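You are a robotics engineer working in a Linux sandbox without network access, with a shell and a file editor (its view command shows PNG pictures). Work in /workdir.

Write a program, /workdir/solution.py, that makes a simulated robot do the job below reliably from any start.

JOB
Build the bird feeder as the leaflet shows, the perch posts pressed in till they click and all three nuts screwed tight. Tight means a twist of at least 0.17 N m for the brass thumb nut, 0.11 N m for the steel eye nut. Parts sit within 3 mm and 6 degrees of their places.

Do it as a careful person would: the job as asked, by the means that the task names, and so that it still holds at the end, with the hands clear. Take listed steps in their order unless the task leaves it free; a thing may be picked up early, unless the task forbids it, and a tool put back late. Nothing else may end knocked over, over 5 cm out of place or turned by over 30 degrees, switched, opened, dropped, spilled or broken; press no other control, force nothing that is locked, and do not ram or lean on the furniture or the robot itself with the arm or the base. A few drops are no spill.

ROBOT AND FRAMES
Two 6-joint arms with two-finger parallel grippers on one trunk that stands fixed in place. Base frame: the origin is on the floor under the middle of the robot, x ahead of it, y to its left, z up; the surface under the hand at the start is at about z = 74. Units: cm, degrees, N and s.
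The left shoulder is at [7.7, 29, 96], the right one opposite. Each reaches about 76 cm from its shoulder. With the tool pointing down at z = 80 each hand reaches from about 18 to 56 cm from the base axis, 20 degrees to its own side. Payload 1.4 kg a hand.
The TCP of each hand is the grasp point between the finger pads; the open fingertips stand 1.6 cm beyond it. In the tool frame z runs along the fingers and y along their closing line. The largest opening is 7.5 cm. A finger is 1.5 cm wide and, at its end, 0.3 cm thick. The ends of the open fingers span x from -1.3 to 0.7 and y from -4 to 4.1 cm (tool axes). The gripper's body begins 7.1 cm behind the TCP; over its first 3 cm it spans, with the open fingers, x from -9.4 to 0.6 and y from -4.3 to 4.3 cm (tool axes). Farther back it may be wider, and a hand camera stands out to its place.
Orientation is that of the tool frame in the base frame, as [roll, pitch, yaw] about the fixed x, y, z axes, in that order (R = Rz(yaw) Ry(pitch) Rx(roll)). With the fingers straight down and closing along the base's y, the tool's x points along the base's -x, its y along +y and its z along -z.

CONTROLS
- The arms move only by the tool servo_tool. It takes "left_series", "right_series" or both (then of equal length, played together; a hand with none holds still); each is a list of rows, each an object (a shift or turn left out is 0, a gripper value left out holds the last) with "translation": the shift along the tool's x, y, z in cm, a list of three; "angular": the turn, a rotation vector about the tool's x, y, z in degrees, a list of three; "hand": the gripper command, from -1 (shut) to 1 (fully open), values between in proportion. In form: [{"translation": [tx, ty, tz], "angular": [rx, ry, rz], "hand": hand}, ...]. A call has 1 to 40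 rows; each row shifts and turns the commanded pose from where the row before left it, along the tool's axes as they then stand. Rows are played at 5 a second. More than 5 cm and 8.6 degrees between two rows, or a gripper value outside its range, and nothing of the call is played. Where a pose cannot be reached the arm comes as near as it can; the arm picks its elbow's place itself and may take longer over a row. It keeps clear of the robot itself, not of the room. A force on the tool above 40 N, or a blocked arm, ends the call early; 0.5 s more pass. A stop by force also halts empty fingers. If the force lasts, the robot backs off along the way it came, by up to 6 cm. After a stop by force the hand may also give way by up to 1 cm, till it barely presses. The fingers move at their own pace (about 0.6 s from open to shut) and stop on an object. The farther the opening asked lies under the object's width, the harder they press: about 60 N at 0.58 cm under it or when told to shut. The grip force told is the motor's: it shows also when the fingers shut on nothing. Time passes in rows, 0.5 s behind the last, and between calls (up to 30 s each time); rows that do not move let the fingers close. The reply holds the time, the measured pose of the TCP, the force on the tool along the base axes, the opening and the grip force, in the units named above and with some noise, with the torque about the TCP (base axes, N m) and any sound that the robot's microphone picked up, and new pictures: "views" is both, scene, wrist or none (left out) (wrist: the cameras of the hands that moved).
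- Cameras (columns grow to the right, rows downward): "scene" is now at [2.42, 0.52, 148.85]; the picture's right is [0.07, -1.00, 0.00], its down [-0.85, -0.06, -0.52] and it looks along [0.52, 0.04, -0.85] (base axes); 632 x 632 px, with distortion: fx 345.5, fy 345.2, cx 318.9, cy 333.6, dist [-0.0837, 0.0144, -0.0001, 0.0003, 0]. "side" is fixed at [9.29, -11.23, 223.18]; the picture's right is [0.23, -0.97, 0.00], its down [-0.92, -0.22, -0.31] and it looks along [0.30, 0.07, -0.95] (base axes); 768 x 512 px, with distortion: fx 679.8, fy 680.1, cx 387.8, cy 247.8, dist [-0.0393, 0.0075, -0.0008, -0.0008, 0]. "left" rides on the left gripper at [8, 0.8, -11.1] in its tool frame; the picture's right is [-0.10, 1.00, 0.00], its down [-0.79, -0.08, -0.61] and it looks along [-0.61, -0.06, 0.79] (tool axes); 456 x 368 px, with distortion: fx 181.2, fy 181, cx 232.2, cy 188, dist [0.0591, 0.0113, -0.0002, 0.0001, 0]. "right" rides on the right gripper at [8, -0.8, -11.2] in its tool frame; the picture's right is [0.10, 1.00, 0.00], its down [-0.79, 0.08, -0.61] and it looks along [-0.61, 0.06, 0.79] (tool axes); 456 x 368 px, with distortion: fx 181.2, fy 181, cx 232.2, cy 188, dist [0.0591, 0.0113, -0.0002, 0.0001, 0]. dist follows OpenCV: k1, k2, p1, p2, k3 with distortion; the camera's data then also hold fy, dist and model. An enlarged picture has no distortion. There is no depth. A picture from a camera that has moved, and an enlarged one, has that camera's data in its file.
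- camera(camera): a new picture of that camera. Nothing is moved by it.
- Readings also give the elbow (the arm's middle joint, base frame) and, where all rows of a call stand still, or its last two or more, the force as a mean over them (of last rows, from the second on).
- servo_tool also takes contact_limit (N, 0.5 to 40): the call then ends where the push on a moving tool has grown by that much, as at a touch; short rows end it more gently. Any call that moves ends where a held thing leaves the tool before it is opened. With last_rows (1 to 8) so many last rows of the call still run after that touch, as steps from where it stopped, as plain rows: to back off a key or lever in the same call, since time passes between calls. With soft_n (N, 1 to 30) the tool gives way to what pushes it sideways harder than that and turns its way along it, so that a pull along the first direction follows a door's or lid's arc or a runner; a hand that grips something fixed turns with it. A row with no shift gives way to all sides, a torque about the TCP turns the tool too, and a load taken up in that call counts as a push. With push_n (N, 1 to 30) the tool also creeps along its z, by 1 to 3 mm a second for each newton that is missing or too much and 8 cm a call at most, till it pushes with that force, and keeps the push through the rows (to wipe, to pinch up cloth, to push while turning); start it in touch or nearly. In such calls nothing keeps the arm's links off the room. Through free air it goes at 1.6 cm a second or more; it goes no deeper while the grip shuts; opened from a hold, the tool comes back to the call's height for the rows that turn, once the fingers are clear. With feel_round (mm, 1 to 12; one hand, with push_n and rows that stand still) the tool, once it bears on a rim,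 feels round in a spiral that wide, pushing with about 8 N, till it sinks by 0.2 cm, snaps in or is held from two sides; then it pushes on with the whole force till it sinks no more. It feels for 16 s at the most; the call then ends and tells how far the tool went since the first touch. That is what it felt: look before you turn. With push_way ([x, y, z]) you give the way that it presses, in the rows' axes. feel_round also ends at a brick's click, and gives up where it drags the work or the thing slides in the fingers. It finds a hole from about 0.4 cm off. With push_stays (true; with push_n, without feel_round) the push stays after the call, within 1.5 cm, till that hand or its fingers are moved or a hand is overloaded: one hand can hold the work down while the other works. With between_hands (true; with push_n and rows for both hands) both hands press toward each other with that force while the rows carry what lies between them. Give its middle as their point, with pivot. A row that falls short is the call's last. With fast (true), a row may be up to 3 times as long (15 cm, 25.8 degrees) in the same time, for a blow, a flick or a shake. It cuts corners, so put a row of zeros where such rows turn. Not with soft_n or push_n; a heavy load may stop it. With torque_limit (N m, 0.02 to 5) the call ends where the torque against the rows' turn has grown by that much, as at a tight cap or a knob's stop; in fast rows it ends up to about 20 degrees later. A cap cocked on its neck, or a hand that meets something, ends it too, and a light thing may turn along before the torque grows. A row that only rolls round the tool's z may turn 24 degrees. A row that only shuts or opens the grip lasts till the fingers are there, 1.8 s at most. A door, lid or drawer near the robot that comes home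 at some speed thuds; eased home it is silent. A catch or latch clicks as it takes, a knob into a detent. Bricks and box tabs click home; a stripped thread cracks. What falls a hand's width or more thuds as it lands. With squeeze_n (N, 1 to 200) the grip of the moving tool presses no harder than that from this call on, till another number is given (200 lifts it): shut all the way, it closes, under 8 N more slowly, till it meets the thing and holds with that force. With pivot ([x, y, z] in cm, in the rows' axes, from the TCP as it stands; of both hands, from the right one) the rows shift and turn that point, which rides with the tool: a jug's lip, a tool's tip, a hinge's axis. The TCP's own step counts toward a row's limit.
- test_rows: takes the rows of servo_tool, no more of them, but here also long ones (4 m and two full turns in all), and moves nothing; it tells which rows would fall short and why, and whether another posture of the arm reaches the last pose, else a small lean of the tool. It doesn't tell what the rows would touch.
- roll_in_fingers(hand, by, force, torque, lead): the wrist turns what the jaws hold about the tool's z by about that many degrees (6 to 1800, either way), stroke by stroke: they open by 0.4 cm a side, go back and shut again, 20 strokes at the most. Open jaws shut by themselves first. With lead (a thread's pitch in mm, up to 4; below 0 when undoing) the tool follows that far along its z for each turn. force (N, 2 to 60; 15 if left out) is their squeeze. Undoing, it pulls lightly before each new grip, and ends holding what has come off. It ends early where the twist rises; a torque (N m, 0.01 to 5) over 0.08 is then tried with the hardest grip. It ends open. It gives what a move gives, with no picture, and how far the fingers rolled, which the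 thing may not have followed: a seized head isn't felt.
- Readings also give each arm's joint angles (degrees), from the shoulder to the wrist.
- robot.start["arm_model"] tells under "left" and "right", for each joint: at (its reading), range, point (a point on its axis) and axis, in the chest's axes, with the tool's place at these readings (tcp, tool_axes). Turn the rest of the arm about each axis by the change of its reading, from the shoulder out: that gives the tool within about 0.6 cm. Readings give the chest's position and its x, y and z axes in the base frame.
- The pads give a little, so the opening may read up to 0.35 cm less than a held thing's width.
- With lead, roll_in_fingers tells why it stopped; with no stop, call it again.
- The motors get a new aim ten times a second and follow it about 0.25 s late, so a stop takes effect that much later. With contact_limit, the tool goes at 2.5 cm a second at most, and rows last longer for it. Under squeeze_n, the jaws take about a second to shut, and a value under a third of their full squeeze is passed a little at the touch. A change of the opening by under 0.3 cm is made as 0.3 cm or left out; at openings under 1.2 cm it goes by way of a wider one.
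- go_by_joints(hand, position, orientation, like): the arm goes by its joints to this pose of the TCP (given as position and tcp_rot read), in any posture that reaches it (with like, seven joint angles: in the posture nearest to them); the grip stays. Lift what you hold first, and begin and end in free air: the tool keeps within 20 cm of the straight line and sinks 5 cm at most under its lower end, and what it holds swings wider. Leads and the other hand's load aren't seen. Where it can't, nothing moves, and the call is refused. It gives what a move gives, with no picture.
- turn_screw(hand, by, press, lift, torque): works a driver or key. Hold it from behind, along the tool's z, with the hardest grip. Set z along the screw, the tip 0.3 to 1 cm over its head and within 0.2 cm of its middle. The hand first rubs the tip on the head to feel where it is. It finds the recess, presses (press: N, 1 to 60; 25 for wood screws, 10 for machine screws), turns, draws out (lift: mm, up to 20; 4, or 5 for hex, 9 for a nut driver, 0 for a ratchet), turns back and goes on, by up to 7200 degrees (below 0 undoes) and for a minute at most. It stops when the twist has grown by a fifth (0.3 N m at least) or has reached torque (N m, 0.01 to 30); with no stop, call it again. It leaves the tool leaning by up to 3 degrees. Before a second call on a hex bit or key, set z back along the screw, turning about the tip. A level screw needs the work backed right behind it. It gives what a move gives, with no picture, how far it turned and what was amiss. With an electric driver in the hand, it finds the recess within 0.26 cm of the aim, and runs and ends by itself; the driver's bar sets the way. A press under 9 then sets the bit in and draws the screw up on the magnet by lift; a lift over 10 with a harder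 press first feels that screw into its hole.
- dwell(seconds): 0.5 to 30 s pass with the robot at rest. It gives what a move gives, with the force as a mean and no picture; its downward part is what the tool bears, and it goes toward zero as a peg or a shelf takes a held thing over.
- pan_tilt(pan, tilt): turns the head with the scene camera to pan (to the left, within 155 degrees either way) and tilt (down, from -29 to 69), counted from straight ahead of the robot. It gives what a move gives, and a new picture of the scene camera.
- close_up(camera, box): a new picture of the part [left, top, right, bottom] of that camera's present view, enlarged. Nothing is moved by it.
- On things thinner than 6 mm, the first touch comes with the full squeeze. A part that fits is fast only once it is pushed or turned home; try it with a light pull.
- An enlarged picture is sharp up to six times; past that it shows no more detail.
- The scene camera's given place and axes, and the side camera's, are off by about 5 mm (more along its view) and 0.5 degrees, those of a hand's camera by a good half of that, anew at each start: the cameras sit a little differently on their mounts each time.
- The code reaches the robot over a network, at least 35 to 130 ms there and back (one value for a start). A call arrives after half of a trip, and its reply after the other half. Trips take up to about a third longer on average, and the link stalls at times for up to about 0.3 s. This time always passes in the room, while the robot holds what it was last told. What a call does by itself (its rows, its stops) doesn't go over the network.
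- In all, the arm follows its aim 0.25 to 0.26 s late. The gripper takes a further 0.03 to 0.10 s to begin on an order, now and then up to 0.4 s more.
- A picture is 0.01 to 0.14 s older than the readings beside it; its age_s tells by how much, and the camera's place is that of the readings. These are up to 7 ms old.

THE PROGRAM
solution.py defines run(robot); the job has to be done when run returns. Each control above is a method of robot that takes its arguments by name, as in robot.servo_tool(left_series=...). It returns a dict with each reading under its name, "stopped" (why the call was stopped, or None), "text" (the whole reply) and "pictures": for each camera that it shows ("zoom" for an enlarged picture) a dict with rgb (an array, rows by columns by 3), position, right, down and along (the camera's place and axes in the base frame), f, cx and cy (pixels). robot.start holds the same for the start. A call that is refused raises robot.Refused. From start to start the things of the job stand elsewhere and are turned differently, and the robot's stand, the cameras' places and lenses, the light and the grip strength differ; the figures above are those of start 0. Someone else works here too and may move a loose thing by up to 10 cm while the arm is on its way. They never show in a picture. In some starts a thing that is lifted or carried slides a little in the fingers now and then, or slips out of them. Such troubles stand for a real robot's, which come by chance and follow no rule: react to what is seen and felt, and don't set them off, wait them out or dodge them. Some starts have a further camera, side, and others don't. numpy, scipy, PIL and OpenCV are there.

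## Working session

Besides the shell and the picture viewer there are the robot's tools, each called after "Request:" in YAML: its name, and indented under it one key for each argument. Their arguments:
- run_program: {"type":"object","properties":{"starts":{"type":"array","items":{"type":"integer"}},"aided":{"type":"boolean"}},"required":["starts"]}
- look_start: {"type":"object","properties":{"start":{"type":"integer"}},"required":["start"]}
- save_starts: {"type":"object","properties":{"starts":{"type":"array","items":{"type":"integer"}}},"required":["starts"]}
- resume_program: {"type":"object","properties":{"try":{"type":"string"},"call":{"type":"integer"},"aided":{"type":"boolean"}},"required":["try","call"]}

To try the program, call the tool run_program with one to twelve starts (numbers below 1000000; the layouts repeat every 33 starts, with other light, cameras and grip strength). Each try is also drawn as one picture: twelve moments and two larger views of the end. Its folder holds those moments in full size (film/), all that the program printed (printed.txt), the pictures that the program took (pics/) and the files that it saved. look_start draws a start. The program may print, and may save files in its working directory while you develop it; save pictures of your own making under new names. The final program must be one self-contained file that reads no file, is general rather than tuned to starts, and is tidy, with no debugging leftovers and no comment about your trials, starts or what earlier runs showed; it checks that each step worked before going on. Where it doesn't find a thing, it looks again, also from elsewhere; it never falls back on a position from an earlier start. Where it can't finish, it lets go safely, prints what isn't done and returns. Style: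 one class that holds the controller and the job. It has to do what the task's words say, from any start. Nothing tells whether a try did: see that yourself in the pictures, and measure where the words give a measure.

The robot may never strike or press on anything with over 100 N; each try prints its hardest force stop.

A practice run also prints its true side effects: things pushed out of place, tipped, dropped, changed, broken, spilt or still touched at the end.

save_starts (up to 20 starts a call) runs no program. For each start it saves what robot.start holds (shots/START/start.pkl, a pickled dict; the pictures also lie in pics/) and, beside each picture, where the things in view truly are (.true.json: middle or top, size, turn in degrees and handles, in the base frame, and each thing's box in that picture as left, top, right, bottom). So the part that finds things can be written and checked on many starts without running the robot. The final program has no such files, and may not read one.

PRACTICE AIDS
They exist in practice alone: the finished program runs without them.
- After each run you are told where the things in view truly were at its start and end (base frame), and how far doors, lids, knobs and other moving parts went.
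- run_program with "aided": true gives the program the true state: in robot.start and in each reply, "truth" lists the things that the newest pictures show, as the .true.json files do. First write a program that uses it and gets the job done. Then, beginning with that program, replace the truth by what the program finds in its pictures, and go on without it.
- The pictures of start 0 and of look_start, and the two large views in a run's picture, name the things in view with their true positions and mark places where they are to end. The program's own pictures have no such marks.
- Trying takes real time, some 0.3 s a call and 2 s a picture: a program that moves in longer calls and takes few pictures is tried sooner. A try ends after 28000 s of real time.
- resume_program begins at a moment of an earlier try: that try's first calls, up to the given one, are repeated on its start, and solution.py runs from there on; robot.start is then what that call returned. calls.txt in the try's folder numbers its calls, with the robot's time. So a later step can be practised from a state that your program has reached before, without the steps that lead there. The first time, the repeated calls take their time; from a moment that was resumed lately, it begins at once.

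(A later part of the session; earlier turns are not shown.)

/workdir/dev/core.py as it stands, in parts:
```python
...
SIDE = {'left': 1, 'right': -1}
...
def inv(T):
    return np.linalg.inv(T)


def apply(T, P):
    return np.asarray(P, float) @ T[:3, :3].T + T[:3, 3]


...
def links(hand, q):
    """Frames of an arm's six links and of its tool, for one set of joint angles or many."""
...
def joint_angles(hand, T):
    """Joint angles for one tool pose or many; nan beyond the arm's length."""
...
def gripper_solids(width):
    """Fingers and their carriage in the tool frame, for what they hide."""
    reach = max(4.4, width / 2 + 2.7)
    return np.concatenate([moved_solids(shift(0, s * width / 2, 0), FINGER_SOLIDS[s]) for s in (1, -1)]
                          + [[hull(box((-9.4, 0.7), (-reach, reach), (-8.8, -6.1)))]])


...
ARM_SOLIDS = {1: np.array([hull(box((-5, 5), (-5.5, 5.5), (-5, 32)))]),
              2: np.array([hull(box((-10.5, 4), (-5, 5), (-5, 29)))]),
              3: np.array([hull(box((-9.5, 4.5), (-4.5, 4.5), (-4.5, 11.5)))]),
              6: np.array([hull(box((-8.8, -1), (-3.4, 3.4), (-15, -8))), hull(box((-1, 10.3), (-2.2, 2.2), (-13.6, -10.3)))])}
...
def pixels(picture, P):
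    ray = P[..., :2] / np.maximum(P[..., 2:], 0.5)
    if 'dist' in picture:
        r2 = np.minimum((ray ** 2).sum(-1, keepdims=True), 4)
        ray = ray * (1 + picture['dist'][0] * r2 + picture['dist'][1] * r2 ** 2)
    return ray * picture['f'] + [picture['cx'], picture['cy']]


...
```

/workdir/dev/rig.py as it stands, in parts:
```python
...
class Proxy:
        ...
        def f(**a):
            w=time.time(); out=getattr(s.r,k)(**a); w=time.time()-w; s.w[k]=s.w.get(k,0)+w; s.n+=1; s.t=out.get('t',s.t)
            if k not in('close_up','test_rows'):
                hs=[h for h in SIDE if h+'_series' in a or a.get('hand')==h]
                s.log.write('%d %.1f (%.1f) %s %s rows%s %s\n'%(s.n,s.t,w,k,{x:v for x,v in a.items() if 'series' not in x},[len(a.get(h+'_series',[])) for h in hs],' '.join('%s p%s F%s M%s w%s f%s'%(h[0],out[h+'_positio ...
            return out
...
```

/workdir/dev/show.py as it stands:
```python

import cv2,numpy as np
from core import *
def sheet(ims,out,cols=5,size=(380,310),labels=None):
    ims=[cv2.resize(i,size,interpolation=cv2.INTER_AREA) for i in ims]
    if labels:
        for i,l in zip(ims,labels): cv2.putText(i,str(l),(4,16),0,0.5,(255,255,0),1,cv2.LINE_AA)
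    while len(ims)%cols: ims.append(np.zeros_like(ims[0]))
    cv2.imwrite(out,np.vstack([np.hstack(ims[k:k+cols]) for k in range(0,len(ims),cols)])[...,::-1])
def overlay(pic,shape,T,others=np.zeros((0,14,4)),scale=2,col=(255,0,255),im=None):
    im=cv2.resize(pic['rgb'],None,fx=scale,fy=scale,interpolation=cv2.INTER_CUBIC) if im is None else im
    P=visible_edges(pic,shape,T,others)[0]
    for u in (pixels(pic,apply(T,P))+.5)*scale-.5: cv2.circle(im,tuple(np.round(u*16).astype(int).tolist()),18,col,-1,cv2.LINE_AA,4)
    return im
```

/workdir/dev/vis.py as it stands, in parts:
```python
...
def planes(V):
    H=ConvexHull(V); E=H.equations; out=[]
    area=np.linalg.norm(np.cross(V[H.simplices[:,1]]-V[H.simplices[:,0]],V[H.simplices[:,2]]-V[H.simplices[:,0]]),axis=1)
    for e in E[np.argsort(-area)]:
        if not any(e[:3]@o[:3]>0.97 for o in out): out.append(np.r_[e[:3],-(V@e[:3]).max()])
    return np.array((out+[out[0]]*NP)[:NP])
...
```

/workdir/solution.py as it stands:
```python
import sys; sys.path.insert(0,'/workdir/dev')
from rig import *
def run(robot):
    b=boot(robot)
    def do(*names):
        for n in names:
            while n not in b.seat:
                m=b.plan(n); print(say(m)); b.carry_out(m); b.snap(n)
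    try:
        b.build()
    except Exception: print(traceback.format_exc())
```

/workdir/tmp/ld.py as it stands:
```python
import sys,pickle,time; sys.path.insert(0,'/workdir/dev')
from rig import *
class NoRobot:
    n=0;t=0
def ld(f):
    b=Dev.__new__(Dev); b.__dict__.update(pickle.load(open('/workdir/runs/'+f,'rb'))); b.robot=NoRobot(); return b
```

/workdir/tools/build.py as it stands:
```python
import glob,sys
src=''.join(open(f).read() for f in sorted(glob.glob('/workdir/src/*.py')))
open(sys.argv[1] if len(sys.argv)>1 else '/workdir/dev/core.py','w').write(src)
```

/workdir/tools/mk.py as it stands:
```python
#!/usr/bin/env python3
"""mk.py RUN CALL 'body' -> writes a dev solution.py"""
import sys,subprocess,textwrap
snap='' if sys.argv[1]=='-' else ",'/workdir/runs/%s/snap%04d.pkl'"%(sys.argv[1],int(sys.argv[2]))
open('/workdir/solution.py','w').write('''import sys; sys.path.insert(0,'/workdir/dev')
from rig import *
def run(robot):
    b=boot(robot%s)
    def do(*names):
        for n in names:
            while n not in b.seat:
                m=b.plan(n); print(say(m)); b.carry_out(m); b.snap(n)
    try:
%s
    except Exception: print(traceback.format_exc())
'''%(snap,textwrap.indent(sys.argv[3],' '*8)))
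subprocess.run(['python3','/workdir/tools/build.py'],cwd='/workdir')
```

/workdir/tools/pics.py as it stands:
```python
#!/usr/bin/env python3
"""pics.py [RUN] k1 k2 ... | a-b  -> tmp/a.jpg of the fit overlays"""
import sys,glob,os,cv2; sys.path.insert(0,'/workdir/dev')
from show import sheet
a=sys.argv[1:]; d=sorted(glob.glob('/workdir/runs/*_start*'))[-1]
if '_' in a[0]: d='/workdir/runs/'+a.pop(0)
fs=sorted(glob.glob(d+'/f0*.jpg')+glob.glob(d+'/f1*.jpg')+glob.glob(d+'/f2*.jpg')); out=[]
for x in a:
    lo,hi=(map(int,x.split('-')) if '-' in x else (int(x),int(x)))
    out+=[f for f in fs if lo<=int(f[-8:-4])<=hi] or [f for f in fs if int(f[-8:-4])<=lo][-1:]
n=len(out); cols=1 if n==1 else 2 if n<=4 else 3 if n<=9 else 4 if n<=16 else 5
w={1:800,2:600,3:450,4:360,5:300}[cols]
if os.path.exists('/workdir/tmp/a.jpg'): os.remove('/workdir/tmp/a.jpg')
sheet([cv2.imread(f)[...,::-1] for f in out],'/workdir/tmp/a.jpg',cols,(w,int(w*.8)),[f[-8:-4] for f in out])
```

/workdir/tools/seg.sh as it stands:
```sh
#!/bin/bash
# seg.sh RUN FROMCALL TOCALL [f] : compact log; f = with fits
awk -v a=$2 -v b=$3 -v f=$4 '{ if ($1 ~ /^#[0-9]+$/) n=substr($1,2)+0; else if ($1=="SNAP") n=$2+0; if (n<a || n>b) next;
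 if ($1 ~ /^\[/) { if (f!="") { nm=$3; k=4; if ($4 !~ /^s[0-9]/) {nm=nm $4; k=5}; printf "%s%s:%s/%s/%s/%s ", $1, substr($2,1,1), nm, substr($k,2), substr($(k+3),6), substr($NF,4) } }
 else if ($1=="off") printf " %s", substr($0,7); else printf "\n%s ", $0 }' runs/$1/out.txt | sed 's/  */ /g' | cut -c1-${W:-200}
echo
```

View /workdir/tmp/a.jpg

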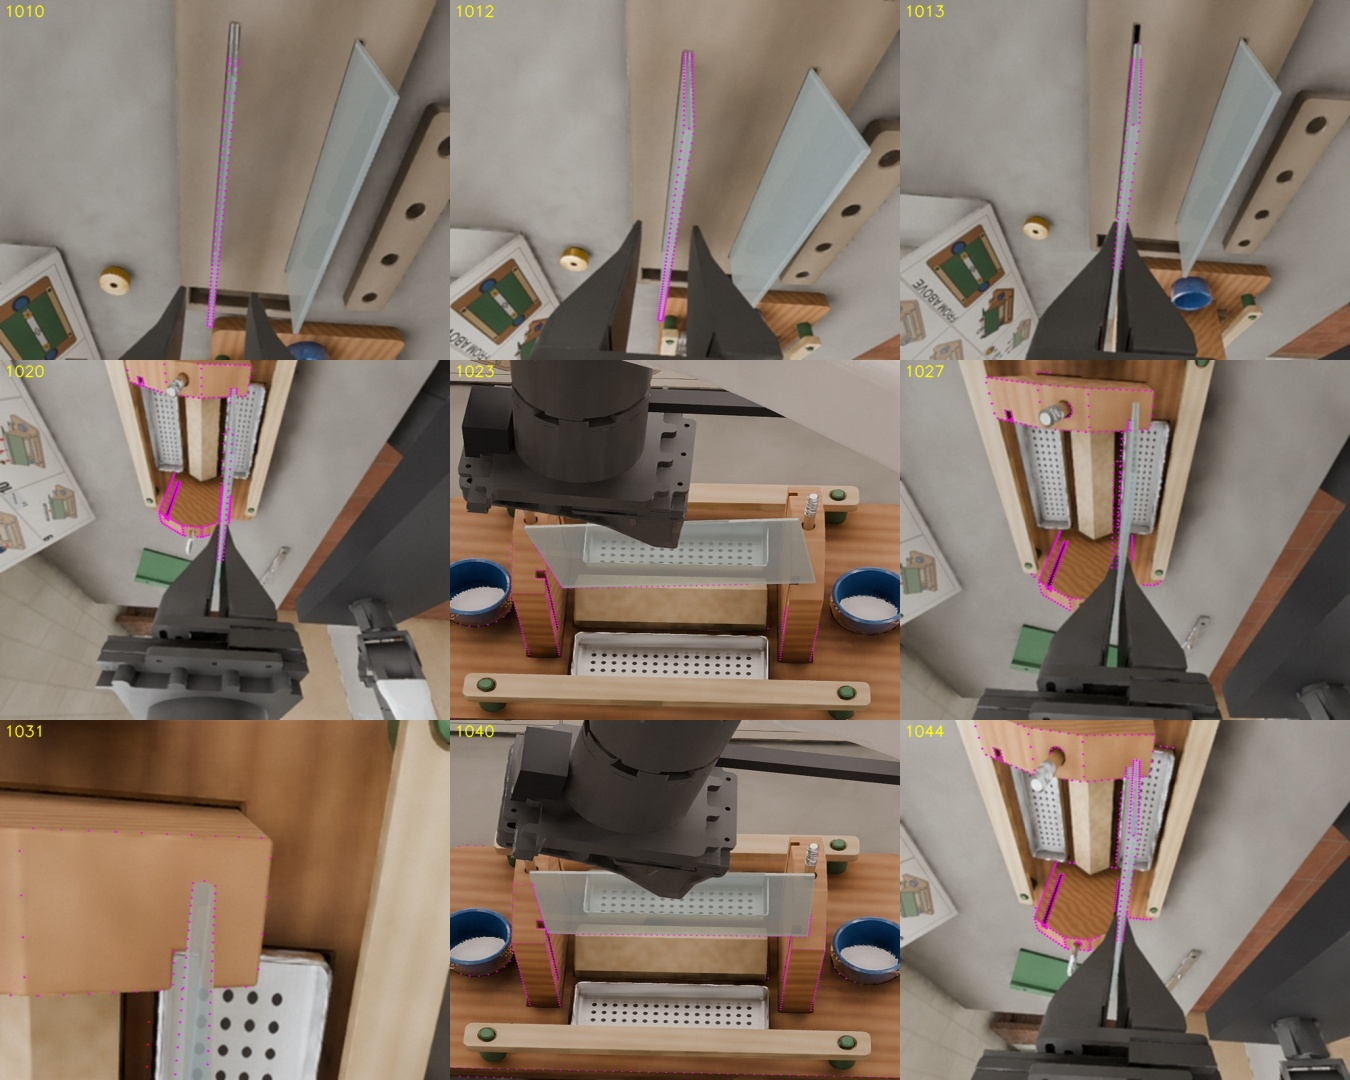

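```bash
cd /workdir && awk '$1>=548 && $1<=672' runs/026_start10/moves.txt | sed 's/servo_tool {} //' | cut -c1-120 | awk 'NR%1==0' | awk '{print}' | sed -n '1,14p;60,84p'
```

```text
550 565.6 (1.0) rows[1] l p[33.89, 2.46, 81.33] F[-1.6, 0.9, -0.6] M[-0.04, 0.05, 0.0] w1.71 f38.3
551 566.3 (0.9) rows[1] l p[33.89, 2.56, 81.16] F[-2.2, 1.2, 0.6] M[0.01, -0.04, 0.03] w1.71 f37.8
552 567.9 (2.0) rows[5] l p[33.98, 2.57, 80.84] F[-1.4, 0.2, 9.3] M[-0.18, -0.03, -0.08] w1.71 f37.9
557 569.6 (1.4) rows[2] l p[34.04, 2.39, 81.16] F[-1.4, 1.4, 0.2] M[-0.02, -0.02, 0.0] w1.71 f37.5
558 570.4 (0.9) rows[1] l p[34.03, 2.45, 81.16] F[0.5, -0.3, -0.2] M[-0.01, -0.02, -0.02] w1.71 f38.0
559 571.2 (1.0) rows[1] l p[33.84, 2.65, 81.13] F[1.9, -1.0, -1.5] M[-0.05, 0.04, 0.02] w1.71 f37.8
560 572.8 (2.2) rows[5] l p[33.87, 2.77, 80.83] F[-2.1, 0.5, 11.8] M[-0.25, -0.01, -0.02] w1.71 f37.9
565 574.5 (1.5) rows[2] l p[33.83, 2.78, 81.03] F[0.2, -0.4, -0.4] M[-0.02, 0.02, 0.01] w1.71 f37.8
566 575.2 (0.8) rows[1] l p[33.86, 2.56, 81.19] F[-0.8, 0.0, 0.7] M[-0.01, -0.01, 0.0] w1.71 f37.9
567 576.0 (0.8) rows[1] l p[33.91, 2.52, 81.21] F[-1.0, 0.5, -0.1] M[0.0, -0.03, -0.01] w1.71 f37.7
568 576.8 (0.9) rows[1] l p[33.81, 2.62, 81.0] F[1.3, -0.4, 0.3] M[0.06, 0.01, 0.0] w1.71 f38.3
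569 577.5 (0.8) rows[1] l p[33.81, 2.63, 81.03] F[-0.4, 0.8, -0.2] M[0.02, -0.02, -0.01] w1.71 f38.1
570 579.1 (2.0) rows[5] l p[33.86, 2.63, 80.77] F[0.3, -1.7, 16.0] M[-0.19, -0.01, 0.01] w1.71 f38.8
575 580.8 (1.5) rows[2] l p[33.88, 2.64, 81.0] F[-0.2, 0.7, 0.6] M[0.02, -0.01, 0.06] w1.71 f38.8
657 632.3 (2.2) rows[5] l p[33.61, 2.56, 80.64] F[-0.2, -1.0, 22.6] M[-0.14, -0.04, 0.18] w1.74 f39.0
662 634.0 (1.8) rows[2] l p[33.7, 2.59, 80.82] F[0.2, -1.6, 8.7] M[0.22, -0.04, 0.18] w1.74 f37.8
663 634.7 (1.4) rows[1] l p[33.78, 2.64, 80.79] F[-1.2, 0.9, 9.0] M[0.1, -0.08, 0.05] w1.74 f38.5
664 635.5 (1.4) rows[1] l p[33.81, 2.66, 80.79] F[-2.4, 1.5, 10.1] M[0.14, -0.08, -0.04] w1.74 f38.7
665 636.2 (1.3) rows[1] l p[33.8, 2.64, 80.79] F[-0.8, -0.8, 11.9] M[0.08, -0.03, -0.14] w1.74 f38.4
666 637.0 (1.3) rows[1] l p[33.82, 2.66, 80.77] F[-1.7, -1.2, 14.0] M[0.01, -0.08, -0.08] w1.74 f38.4
667 638.6 (2.8) rows[5] l p[33.78, 2.73, 80.56] F[-2.9, -1.3, 27.6] M[-0.06, -0.07, -0.1] w1.74 f38.8
672 640.2 (2.3) rows[2] l p[33.83, 2.67, 80.79] F[-2.1, -0.6, 11.6] M[0.19, -0.02, -0.06] w1.74 f38.0
```

```bash
cd /workdir && W=700 tools/seg.sh 026_start10 930 983 f | grep -v aimed | sed 's/r:floor/F/g; s/s:floor/sF/g'
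```

```text
#930 876s left at [True] True 
SNAP 930 ('install', ('end',)) t=876 wall 1548 cpu 89 {'servo_tool': 960, 'pan_tilt': 3, 'close_up': 498} 
#930 876s MOVE end 2 right fit cost 4.4 w1.8 tilt 45 slant 0 to [41.96 9.15 75.02] grasp at [-0. -2.81 10.07] [849]r:rack/0.38/0.18/1 [850]F/0.86/0.13/1 [851]r:end2/0.83/0.21/8 [852]r:end1/0.74/0.05/0 [853]r:end2/0.72/0.11/2 [854]r:end2/0.73/0.17/9 [855]r:end2/0.74/0.11/5 
#939 883s before closing [ 0.01 0.01 -0.15 -0. -0. 0.01] [-0.4, 0.0, -1.0] 
#940 885s closed 1.74 1.79 [856]r:end2/0.79/0.19/6 
#942 886s in hand [ 0.06 0.03 0.19 -0.25 0.48 -0.76] [857]sF/0.84/0.01/0 [858]sF/0.86/0.00/0 [859]F/0.84/0.18/2 [860]r:rail1/0.57/0.08/1 [861]r:roof/0.82/0.16/2 [862]r:end1/0.72/0.07/1 [863]r:rod1/0.00/0.00/0 [864]r:end2/0.77/0.04/1 [865]sF/0.00/0.00/0 [866]s:rod1/0.00/0.00/0 [867]s:end2/0.00/0.00/0 [868]F/0.83/0.13/2 [869]r:rod1/0.00/0.00/0 [870]r:end2/0.77/0.03/1 
#954 895s pushed [0.3, 1.5, -0.2] [871]sF/0.87/0.00/0 [872]F/0.82/0.21/3 [873]r:rod1/0.00/0.00/0 [874]r:end2/0.76/0.02/0 off [-0.11 0.09 15.01 -0.14 0.09 14.99]
#957 896s lowered [1.4, 4.3, 0.3] [875]sF/0.87/0.01/0 [876]F/0.76/0.22/3 [877]r:end2/0.74/0.02/0 off [-0.13 0.02 13.55 -0.18 0.02 13.52]
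#960 899s lowered [-0.4, 0.9, -1.0] [878]sF/0.86/0.00/0 [879]F/0.87/0.10/1 [880]r:end2/0.74/0.01/0 off [-0.07 -0.15 9.79 -0.12 -0.15 9.78]
#963 901s lowered [-0.8, -0.7, -0.2] [881]sF/0.83/0.00/0 [882]F/0.86/0.18/2 [883]r:end2/0.75/0.01/0 off [-0.09 0.01 5.88 -0.15 0.01 5.88]
#966 903s lowered [-0.3, 0.0, -0.8] [884]sF/0.90/0.01/0 [885]F/0.86/0.05/1 [886]r:end2/0.68/0.02/1 off [-0.11 0.07 1.93 -0.19 0.07 1.93]
#969 904s lowered [-1.1, 0.9, -0.4] off [-0.12 0. 1.23 -0.2 0. 1.22]
#971 906s pushed [-2.9, -0.5, 8.0] [887]sF/0.89/0.00/0 [888]F/0.85/0.22/14 [889]r:rod1/0.41/0.07/1 [890]r:end2/0.72/0.20/1 off [-0.34 0.22 0.68 -0.53 0.22 0.47] off [-0.29 0.2 0.96 -0.47 0.21 0.73]
#977 912s pushed [-1.5, 2.6, 1.1] [891]sF/0.90/0.01/0 [892]F/0.87/0.13/4 [893]r:rod1/0.47/0.24/5 [894]r:end2/0.73/0.03/1 off [-0.24 0.19 0.17 -0.41 0.19 -0.1 ] off [-0.2 0.28 0.68 -0.34 0.28 0.37]
#983 918s pushed [0.6, 2.4, -0.4] [895]sF/0.90/0.10/2 [896]F/0.87/0.21/3 [897]r:rod1/0.55/0.04/0 [898]r:end2/0.71/0.04/3 off [-0.32 0.37 0.3 -0.42 0.38 -0.04] off [-0.34 0.39 1.23 -0.4 0.4 0.89]
```

```bash
cd /workdir && python3 tools/pics.py 026_start10 864 870 880 886 890 894 898 891 895
```

```text
(no output)
```

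View /workdir/tmp/a.jpg

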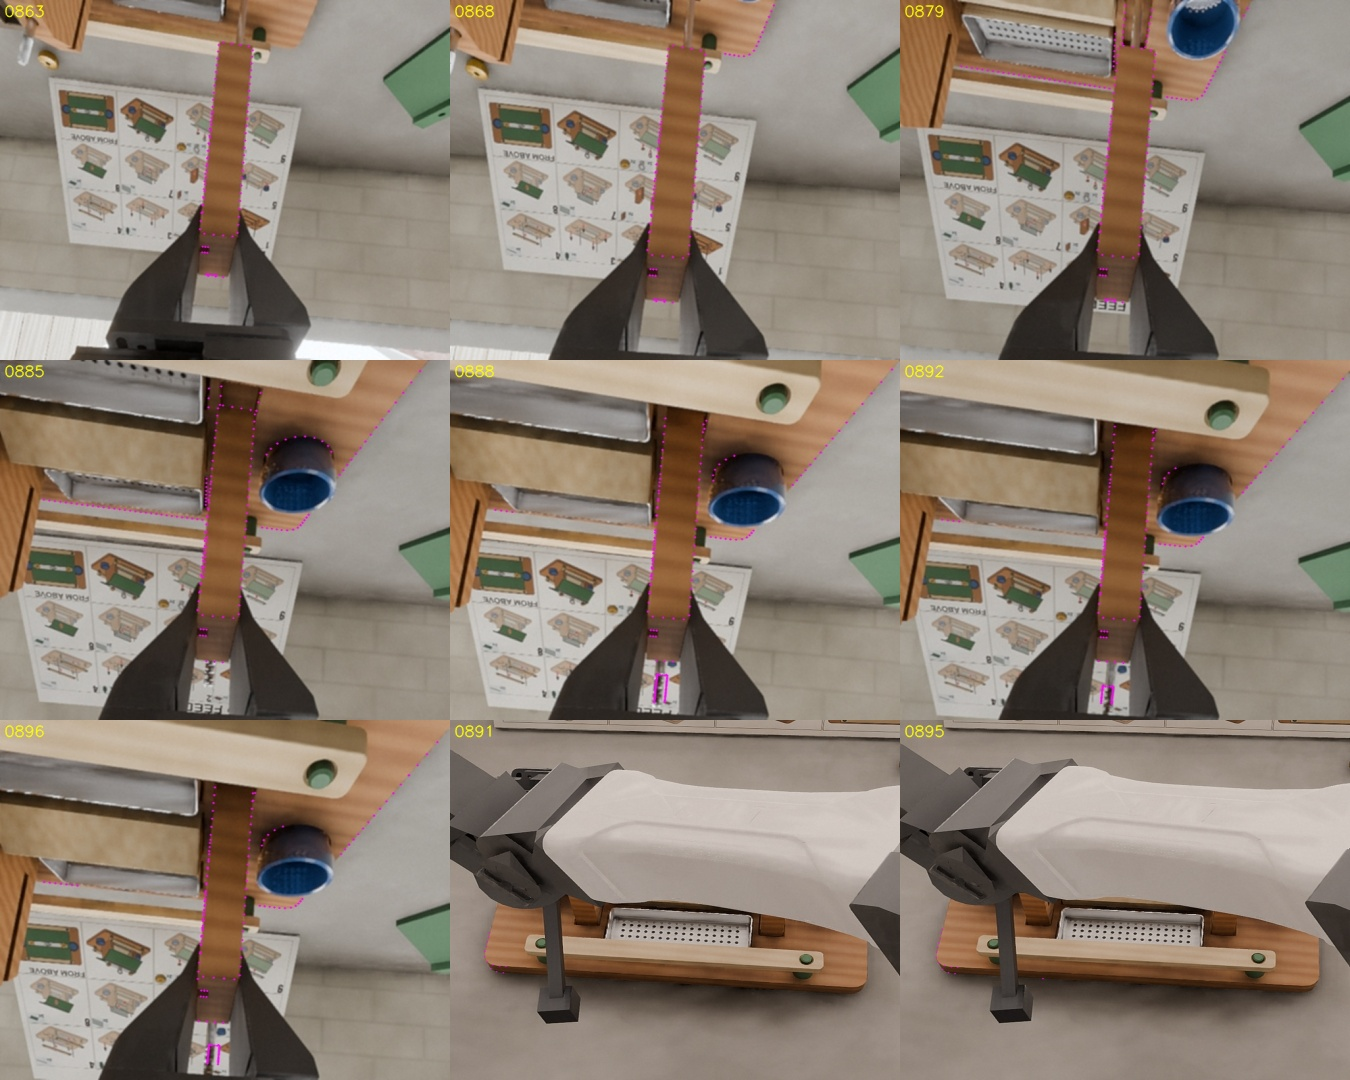

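```bash
cd /workdir && cat dev/show.py; cat > tmp/occ.py <<'E'
import sys; sys.path.insert(0,'tmp')
from ld import *
import glob,json
from show import sheet
# full scene views with the arm: draw occluder outlines
def load(k):
    return pickle.load(open('runs/026_start10/f%04d.pkl'%k,'rb'))
ks=[int(f[-8:-4]) for f in sorted(glob.glob('runs/026_start10/f*.pkl'))]
ks=[k for k in ks if load(k)['pic']['camera']=='scene']
print(len(ks),ks)
E
python3 tmp/occ.py; ls runs/026_start10/film | head -20; cat runs/026_start10/pics/1180_zoom.json | head -40
```

```text
import cv2,numpy as np
from core import *
def sheet(ims,out,cols=5,size=(380,310),labels=None):
    ims=[cv2.resize(i,size,interpolation=cv2.INTER_AREA) for i in ims]
    if labels:
        for i,l in zip(ims,labels): cv2.putText(i,str(l),(4,16),0,0.5,(255,255,0),1,cv2.LINE_AA)
    while len(ims)%cols: ims.append(np.zeros_like(ims[0]))
    cv2.imwrite(out,np.vstack([np.hstack(ims[k:k+cols]) for k in range(0,len(ims),cols)])[...,::-1])
def overlay(pic,shape,T,others=np.zeros((0,14,4)),scale=2,col=(255,0,255),im=None):
    im=cv2.resize(pic['rgb'],None,fx=scale,fy=scale,interpolation=cv2.INTER_CUBIC) if im is None else im
    P=visible_edges(pic,shape,T,others)[0]
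    for u in (pixels(pic,apply(T,P))+.5)*scale-.5: cv2.circle(im,tuple(np.round(u*16).astype(int).tolist()),18,col,-1,cv2.LINE_AA,4)
    return im
113 [35, 66, 93, 141, 244, 276, 322, 356, 369, 382, 395, 408, 421, 434, 447, 460, 473, 486, 499, 512, 525, 538, 580, 593, 606, 619, 632, 645, 693, 706, 719, 758, 793, 819, 865, 972, 1023, 1040, 1057, 1074, 1091, 1108, 1125, 1142, 1159, 1176, 1193, 1210, 1227, 1244, 1261, 1307, 1320, 1333, 1350, 1367, 1370, 1373, 1433, 1450, 1467, 1470, 1528, 1545, 1562, 1565, 1568, 1608, 1625, 1642, 1659, 1676, 1693, 1710, 1727, 1744, 1761, 1778, 1795, 1812, 1829, 1846, 1892, 1909, 1926, 1943, 1960, 1977, 1994, 2011, 2028, 2045, 2062, 2079, 2096, 2113, 2130, 2176, 2193, 2210, 2227, 2244, 2261, 2278, 2295, 2308, 2321, 2324, 2356, 2369, 2382, 2385, 2388]
00_0s.png
01_53s.png
02_92s.png
03_162s.png
04_261s.png
05_373s.png
06_593s.png
07_775s.png
08_954s.png
09_1174s.png
10_1372s.png
11_1631s.png
{"position": [37.92, -7.21, 102.45], "right": [-0.9998, 0.0187, 0.0095], "down": [0.0202, 0.7379, 0.6747], "along": [0.0056, 0.6747, -0.7381], "f": 240.6, "cx": 230.1, "cy": 234.2, "age_s": 0.05}
```

```bash
cd /workdir && cat > tmp/occ.py <<'E'
import sys; sys.path.insert(0,'tmp')
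from ld import *
import glob,json
from show import sheet
from scipy.spatial import HalfspaceIntersection
b=ld('026_start10/snap1106.pkl')
def corners(planes):
    from scipy.optimize import linprog
    A=np.unique(planes.round(5),axis=0); A=A[np.linalg.norm(A[:,:3],axis=1)>0.5]
    r=linprog([0,0,0,-1],A_ub=np.c_[A[:,:3],np.ones(len(A))],b_ub=-A[:,3],bounds=[(None,None)]*3+[(0,None)])
    return HalfspaceIntersection(A,r.x[:3]).intersections
def draw(k,run='026_start10'):
    d=pickle.load(open('runs/%s/f%04d.pkl'%(run,k),'rb')); pic=d['pic']; im=pic['rgb'].copy(); view=inv(d['view'])
    for h in SIDE:
        T=d['poses'][h]; base=b.value[h+' base']; q=joint_angles(h,inv(base)@T); F=[base@f for f in links(h,q)]
        cols={1:(255,0,0),2:(0,255,0),3:(0,128,255),4:(255,255,255),5:(255,255,255),6:(255,255,0)}
        for j,S in list(ARM_SOLIDS.items())+[(6,gripper_solids(d['width'][h]))]:
            for s in S:
                P=apply(view@F[j],corners(s)); 
                if P[:,2].min()<3: continue
                cv2.polylines(im,[cv2.convexHull(pixels(pic,P).astype(np.float32)).astype(np.int32)],True,cols[j],1,cv2.LINE_AA)
    return im
ks=list(map(int,sys.argv[1:]))
sheet([draw(k) for k in ks],'tmp/a.jpg',3,(480,440),ks)
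E
python3 tmp/occ.py 35 66 93 141 244 356 693 758 819
```

```text
(no output)
```

View /workdir/tmp/a.jpg

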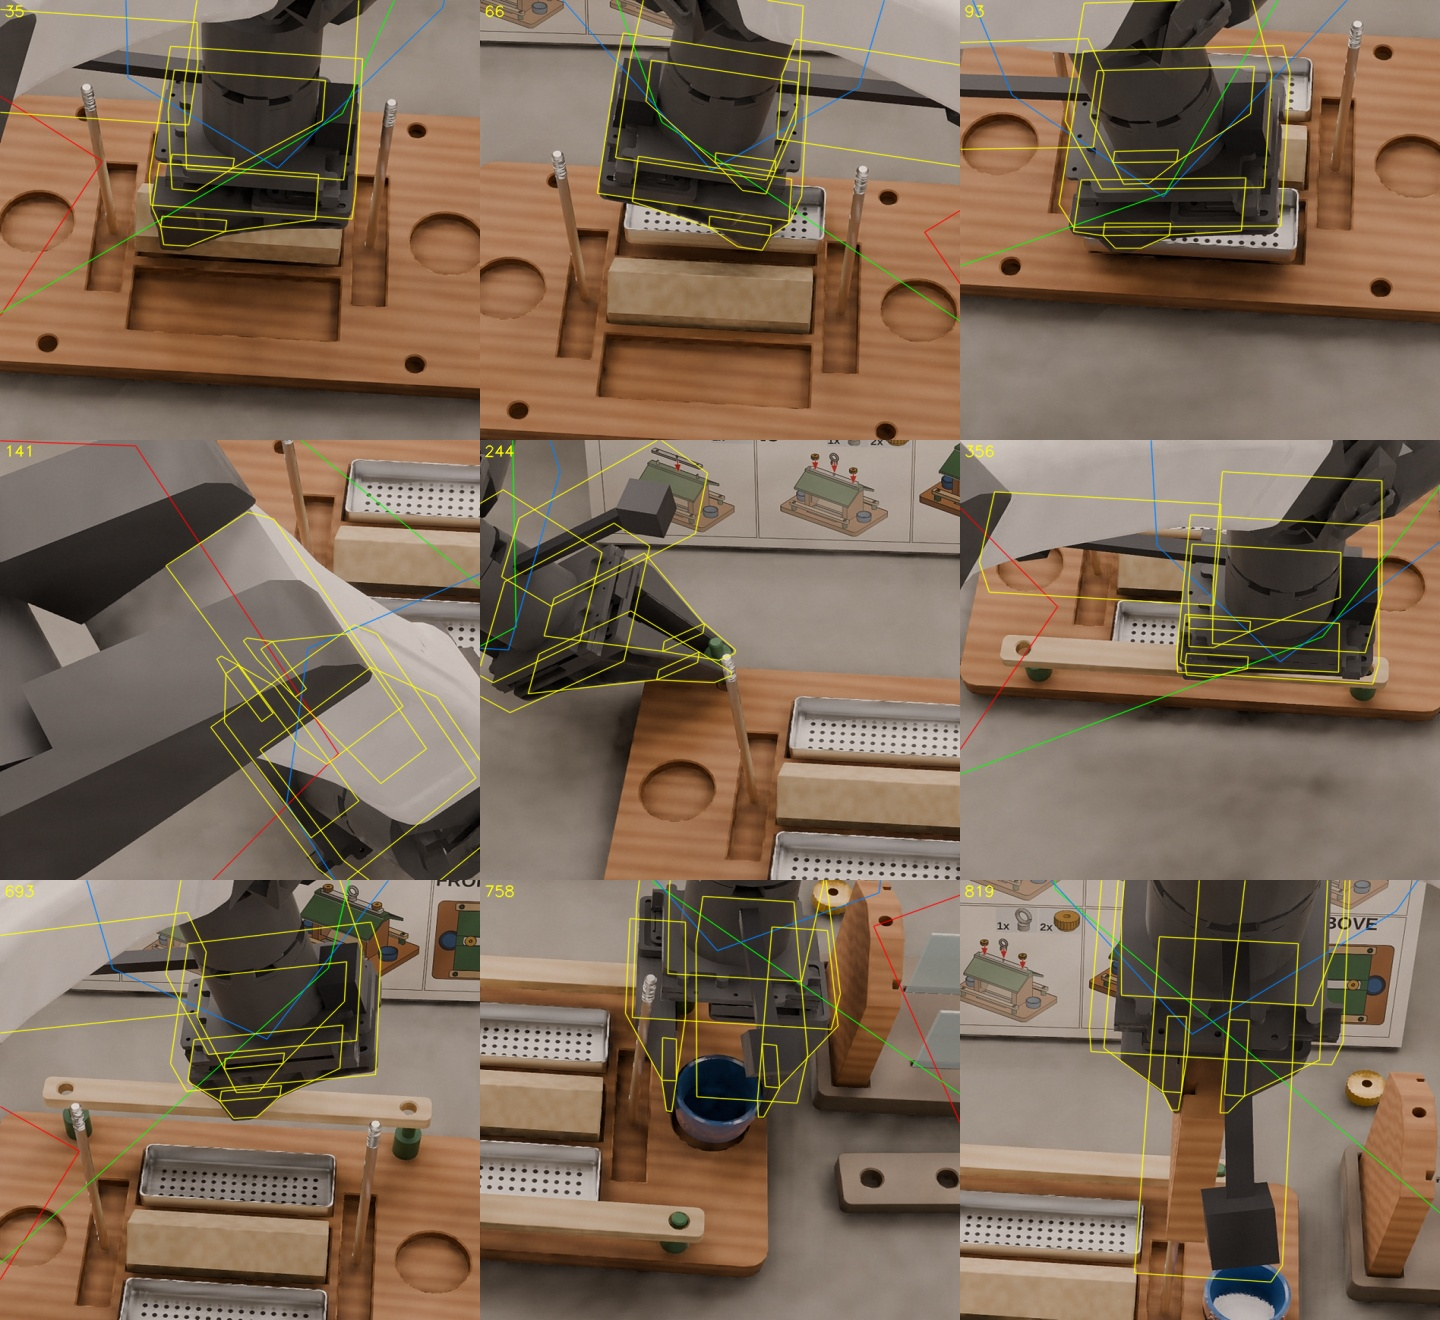

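```bash
cd /workdir && sed -n 1,60p src/10_shapes.py && python3 tools/mk.py - 0 "b.begin(); b.learn_hands()
rng=np.random.default_rng(1); data=[]
def shot():
    p=b.ask('close_up',camera='scene',box=[100,120,540,560])['pictures']['zoom']
    data.append(dict(pic={k:p[k] for k in('rgb','f','cx','cy')},view=b.pose('scene'),F={h:b.true_links(h) for h in SIDE},width=dict(b.width)))
shot()
for h,s in SIDE.items():
    n=0
    while n<(22 if h=='left' else 12):
        q=np.array([rng.uniform(0,85),rng.uniform(-25,60),rng.uniform(40,140),rng.uniform(-60,80),rng.uniform(40,140),rng.uniform(-110,110)])
        T=b.tools_at(h,q[None])
        if not (92<T[0,2,3]<120 and 22<T[0,0,3]<60) or min(np.minimum(*b.clearances(h,T,7.5,b.obstacles((),OTHER[h]))))<2.9 or wrist_reach(q)<16: continue
        try: b.go(h,q)
        except Trouble as e: print(e); continue
        shot(); n+=1
    b.park(h); shot()
pickle.dump(data,open('arm.pkl','wb'))"
```

```text
# ---------------------------------------------------------------- shapes
# A shape has edges, which pictures are fitted to, and convex solids, which hide and block things.
# An edge sample is: point, tangent, the normals of its two faces, and a radius if it is instead
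# the axis of a round body, whose outline then lies that far to one side.

def circle(radius, centre=(0, 0), corners=24):
    a = np.arange(corners) * 2 * np.pi / corners
    return np.c_[np.cos(a), np.sin(a)] * radius + centre


def rectangle(a, b, radius=0.0, centre=(0, 0)):
    corners = []
    for k, (sx, sy) in enumerate(((1, 1), (-1, 1), (-1, -1), (1, -1))):
        for t in (90 * k + np.linspace(0, 90, 4 if radius else 1)) * DEG:
            corners.append([sx * (a - radius) + radius * np.cos(t), sy * (b - radius) + radius * np.sin(t)])
    return np.array(corners) + centre


def extrude(outline, low, high):
    return np.array([[*p, z] for p in outline for z in (low, high)], float)


def box(x, y, z):
    return np.array(list(itertools.product(x, y, z)), float)


def hull(points, count=14):
    """The main planes round some points, as rows (outward normal, offset)."""
    H = ConvexHull(points)
    a, b, c = points[H.simplices.T]
    planes = []
    for e in H.equations[np.argsort(-np.linalg.norm(np.cross(b - a, c - a), axis=1))]:
        if not any(e[:3] @ p[:3] > 0.97 for p in planes):
            planes.append(np.r_[e[:3], -(points @ e[:3]).max()])
    return np.array((planes + [planes[0]] * count)[:count])


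def moved_solids(T, solids, grow=0.0):
    normals = solids[..., :3] @ T[:3, :3].T
    return np.concatenate([normals, (solids[..., 3] - normals @ T[:3, 3] - grow)[..., None]], -1)


def line(a, b, face1, face2, gap, radius=0.0):
    a, b = np.asarray(a, float), np.asarray(b, float)
    n = max(1, int(round(np.linalg.norm(b - a) / gap)))
    return [np.r_[a + (b - a) * t, unit(b - a), unit(face1), unit(face2), radius] for t in (np.arange(n) + 0.5) / n]


def rim(outline, z, gap, up=1, hole=False):
    """The edge round a top face (a bottom face with up = -1) or round a hole in it."""
    return [e for a, b in zip(outline, np.roll(outline, -1, 0))
            for e in line([*a, z], [*b, z], up * UP, np.array([b[1] - a[1], a[0] - b[0], 0]) * (-1 if hole else 1), gap)]


def prism(outline, low, high, gap, bottom=True):
    outline = np.asarray(outline, float)
    sides = np.roll(outline, -1, 0) - outline
    faces = unit(np.c_[sides[:, 1], -sides[:, 0], np.zeros(len(sides))])
    edges = rim(outline, high, gap) + (rim(outline, low, gap, -1) if bottom else [])
```

Request:
run_program:
  starts: [10]

```text
start 10: the program ran to its end; ended at 158 s after 117 calls; force stops 0; side effects: none; picture: runs/027_start10/film.png
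truly, at the start (base frame, cm): feeder floor middle [42.4, 1.5, 82.5], turned -94.0 degrees; seed wedge middle [25.8, 10.8, 75.8], turned 83.0 degrees; steel seed pan middle [23.5, -3.4, 74.9], turned -100.0 degrees; blue water cup middle [37.9, -51.8, 75.5], turned 124.0 degrees; perch rail middle [30.2, 39.1, 74.5], turned -89.0 degrees; hopper end middle [47.6, -17.9, 80.8], turned -93.0 degrees; clear hopper pane middle [44.2, -28.3, 78.4], turned -93.0 degrees; steel seed pan middle [27.2, -19.1, 74.9], turned -82.0 degrees; blue water cup middle [28.6, -33.0, 75.5], turned -75.0 degrees; perch rail middle [34.0, 35.3, 74.5], turned -89.0 degrees; hopper end middle [46.3, -39.1, 80.8], turned 87.0 degrees; clear hopper pane middle [49.7, -28.7, 78.4], turned -93.0 degrees; green feeder roof middle [49.6, 40.3, 76.7], turned 160.0 degrees; hanger bar middle [24.0, 34.8, 74.8], turned -97.0 degrees; green perch post middle [36.4, -36.3, 74.8], turned 90.0 degrees; green perch post middle [20.1, -34.7, 74.8], turned -177.0 degrees
truly, at the end (base frame, cm): feeder floor middle [42.4, 1.5, 82.5], turned -94.0 degrees; seed wedge middle [25.8, 10.8, 75.8], turned 83.0 degrees; steel seed pan middle [23.5, -3.4, 74.9], turned -100.0 degrees; blue water cup middle [37.9, -51.8, 75.5], turned 124.0 degrees; perch rail middle [30.2, 39.1, 74.5], turned -89.0 degrees; hopper end middle [47.6, -17.9, 80.8], turned -93.0 degrees; clear hopper pane middle [44.2, -28.3, 78.4], turned -93.0 degrees; steel seed pan middle [27.2, -19.1, 74.9], turned -82.0 degrees; blue water cup middle [28.6, -33.0, 75.5], turned -75.0 degrees; perch rail middle [34.0, 35.3, 74.5], turned -89.0 degrees; hopper end middle [46.3, -39.1, 80.8], turned 87.0 degrees; clear hopper pane middle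 [49.7, -28.7, 78.4], turned -93.0 degrees; green feeder roof middle [49.6, 40.3, 76.7], turned 160.0 degrees; hanger bar middle [24.0, 34.8, 74.8], turned -97.0 degrees; green perch post middle [36.4, -36.3, 74.8], turned 90.0 degrees; green perch post middle [20.1, -34.7, 74.8], turned -177.0 degrees
```

```bash
cd /workdir; ls; wc -l src/*.py dev/*.py tools/*
```

```text
dev
pics
runs
shots
solution.py
src
src_old_ctx4
start0
tmp
tools
   190 src/00_head.py
   261 src/10_shapes.py
   111 src/15_gripper.py
   162 src/20_fit.py
   103 src/25_find.py
    96 src/27_grips.py
   317 src/30_class.py
   226 src/35_search.py
    82 src/37_watch.py
    77 src/40_plan.py
   196 src/45_choose.py
   198 src/50_move.py
   278 src/55_fit_in.py
   145 src/60_room.py
   144 src/70_job.py
    28 dev/aid.py
    42 dev/bot.py
  2586 dev/core.py
    30 dev/dims.py
    65 dev/kin.py
    21 dev/models0.py
    50 dev/rig.py
    14 dev/show.py
   151 dev/vis.py
     3 tools/build.py
     4 tools/last.sh
    13 tools/m2.py
    17 tools/mk.py
    10 tools/mont.py
    14 tools/pics.py
     6 tools/seg.sh
    15 tools/stat.py
  5655 total
```

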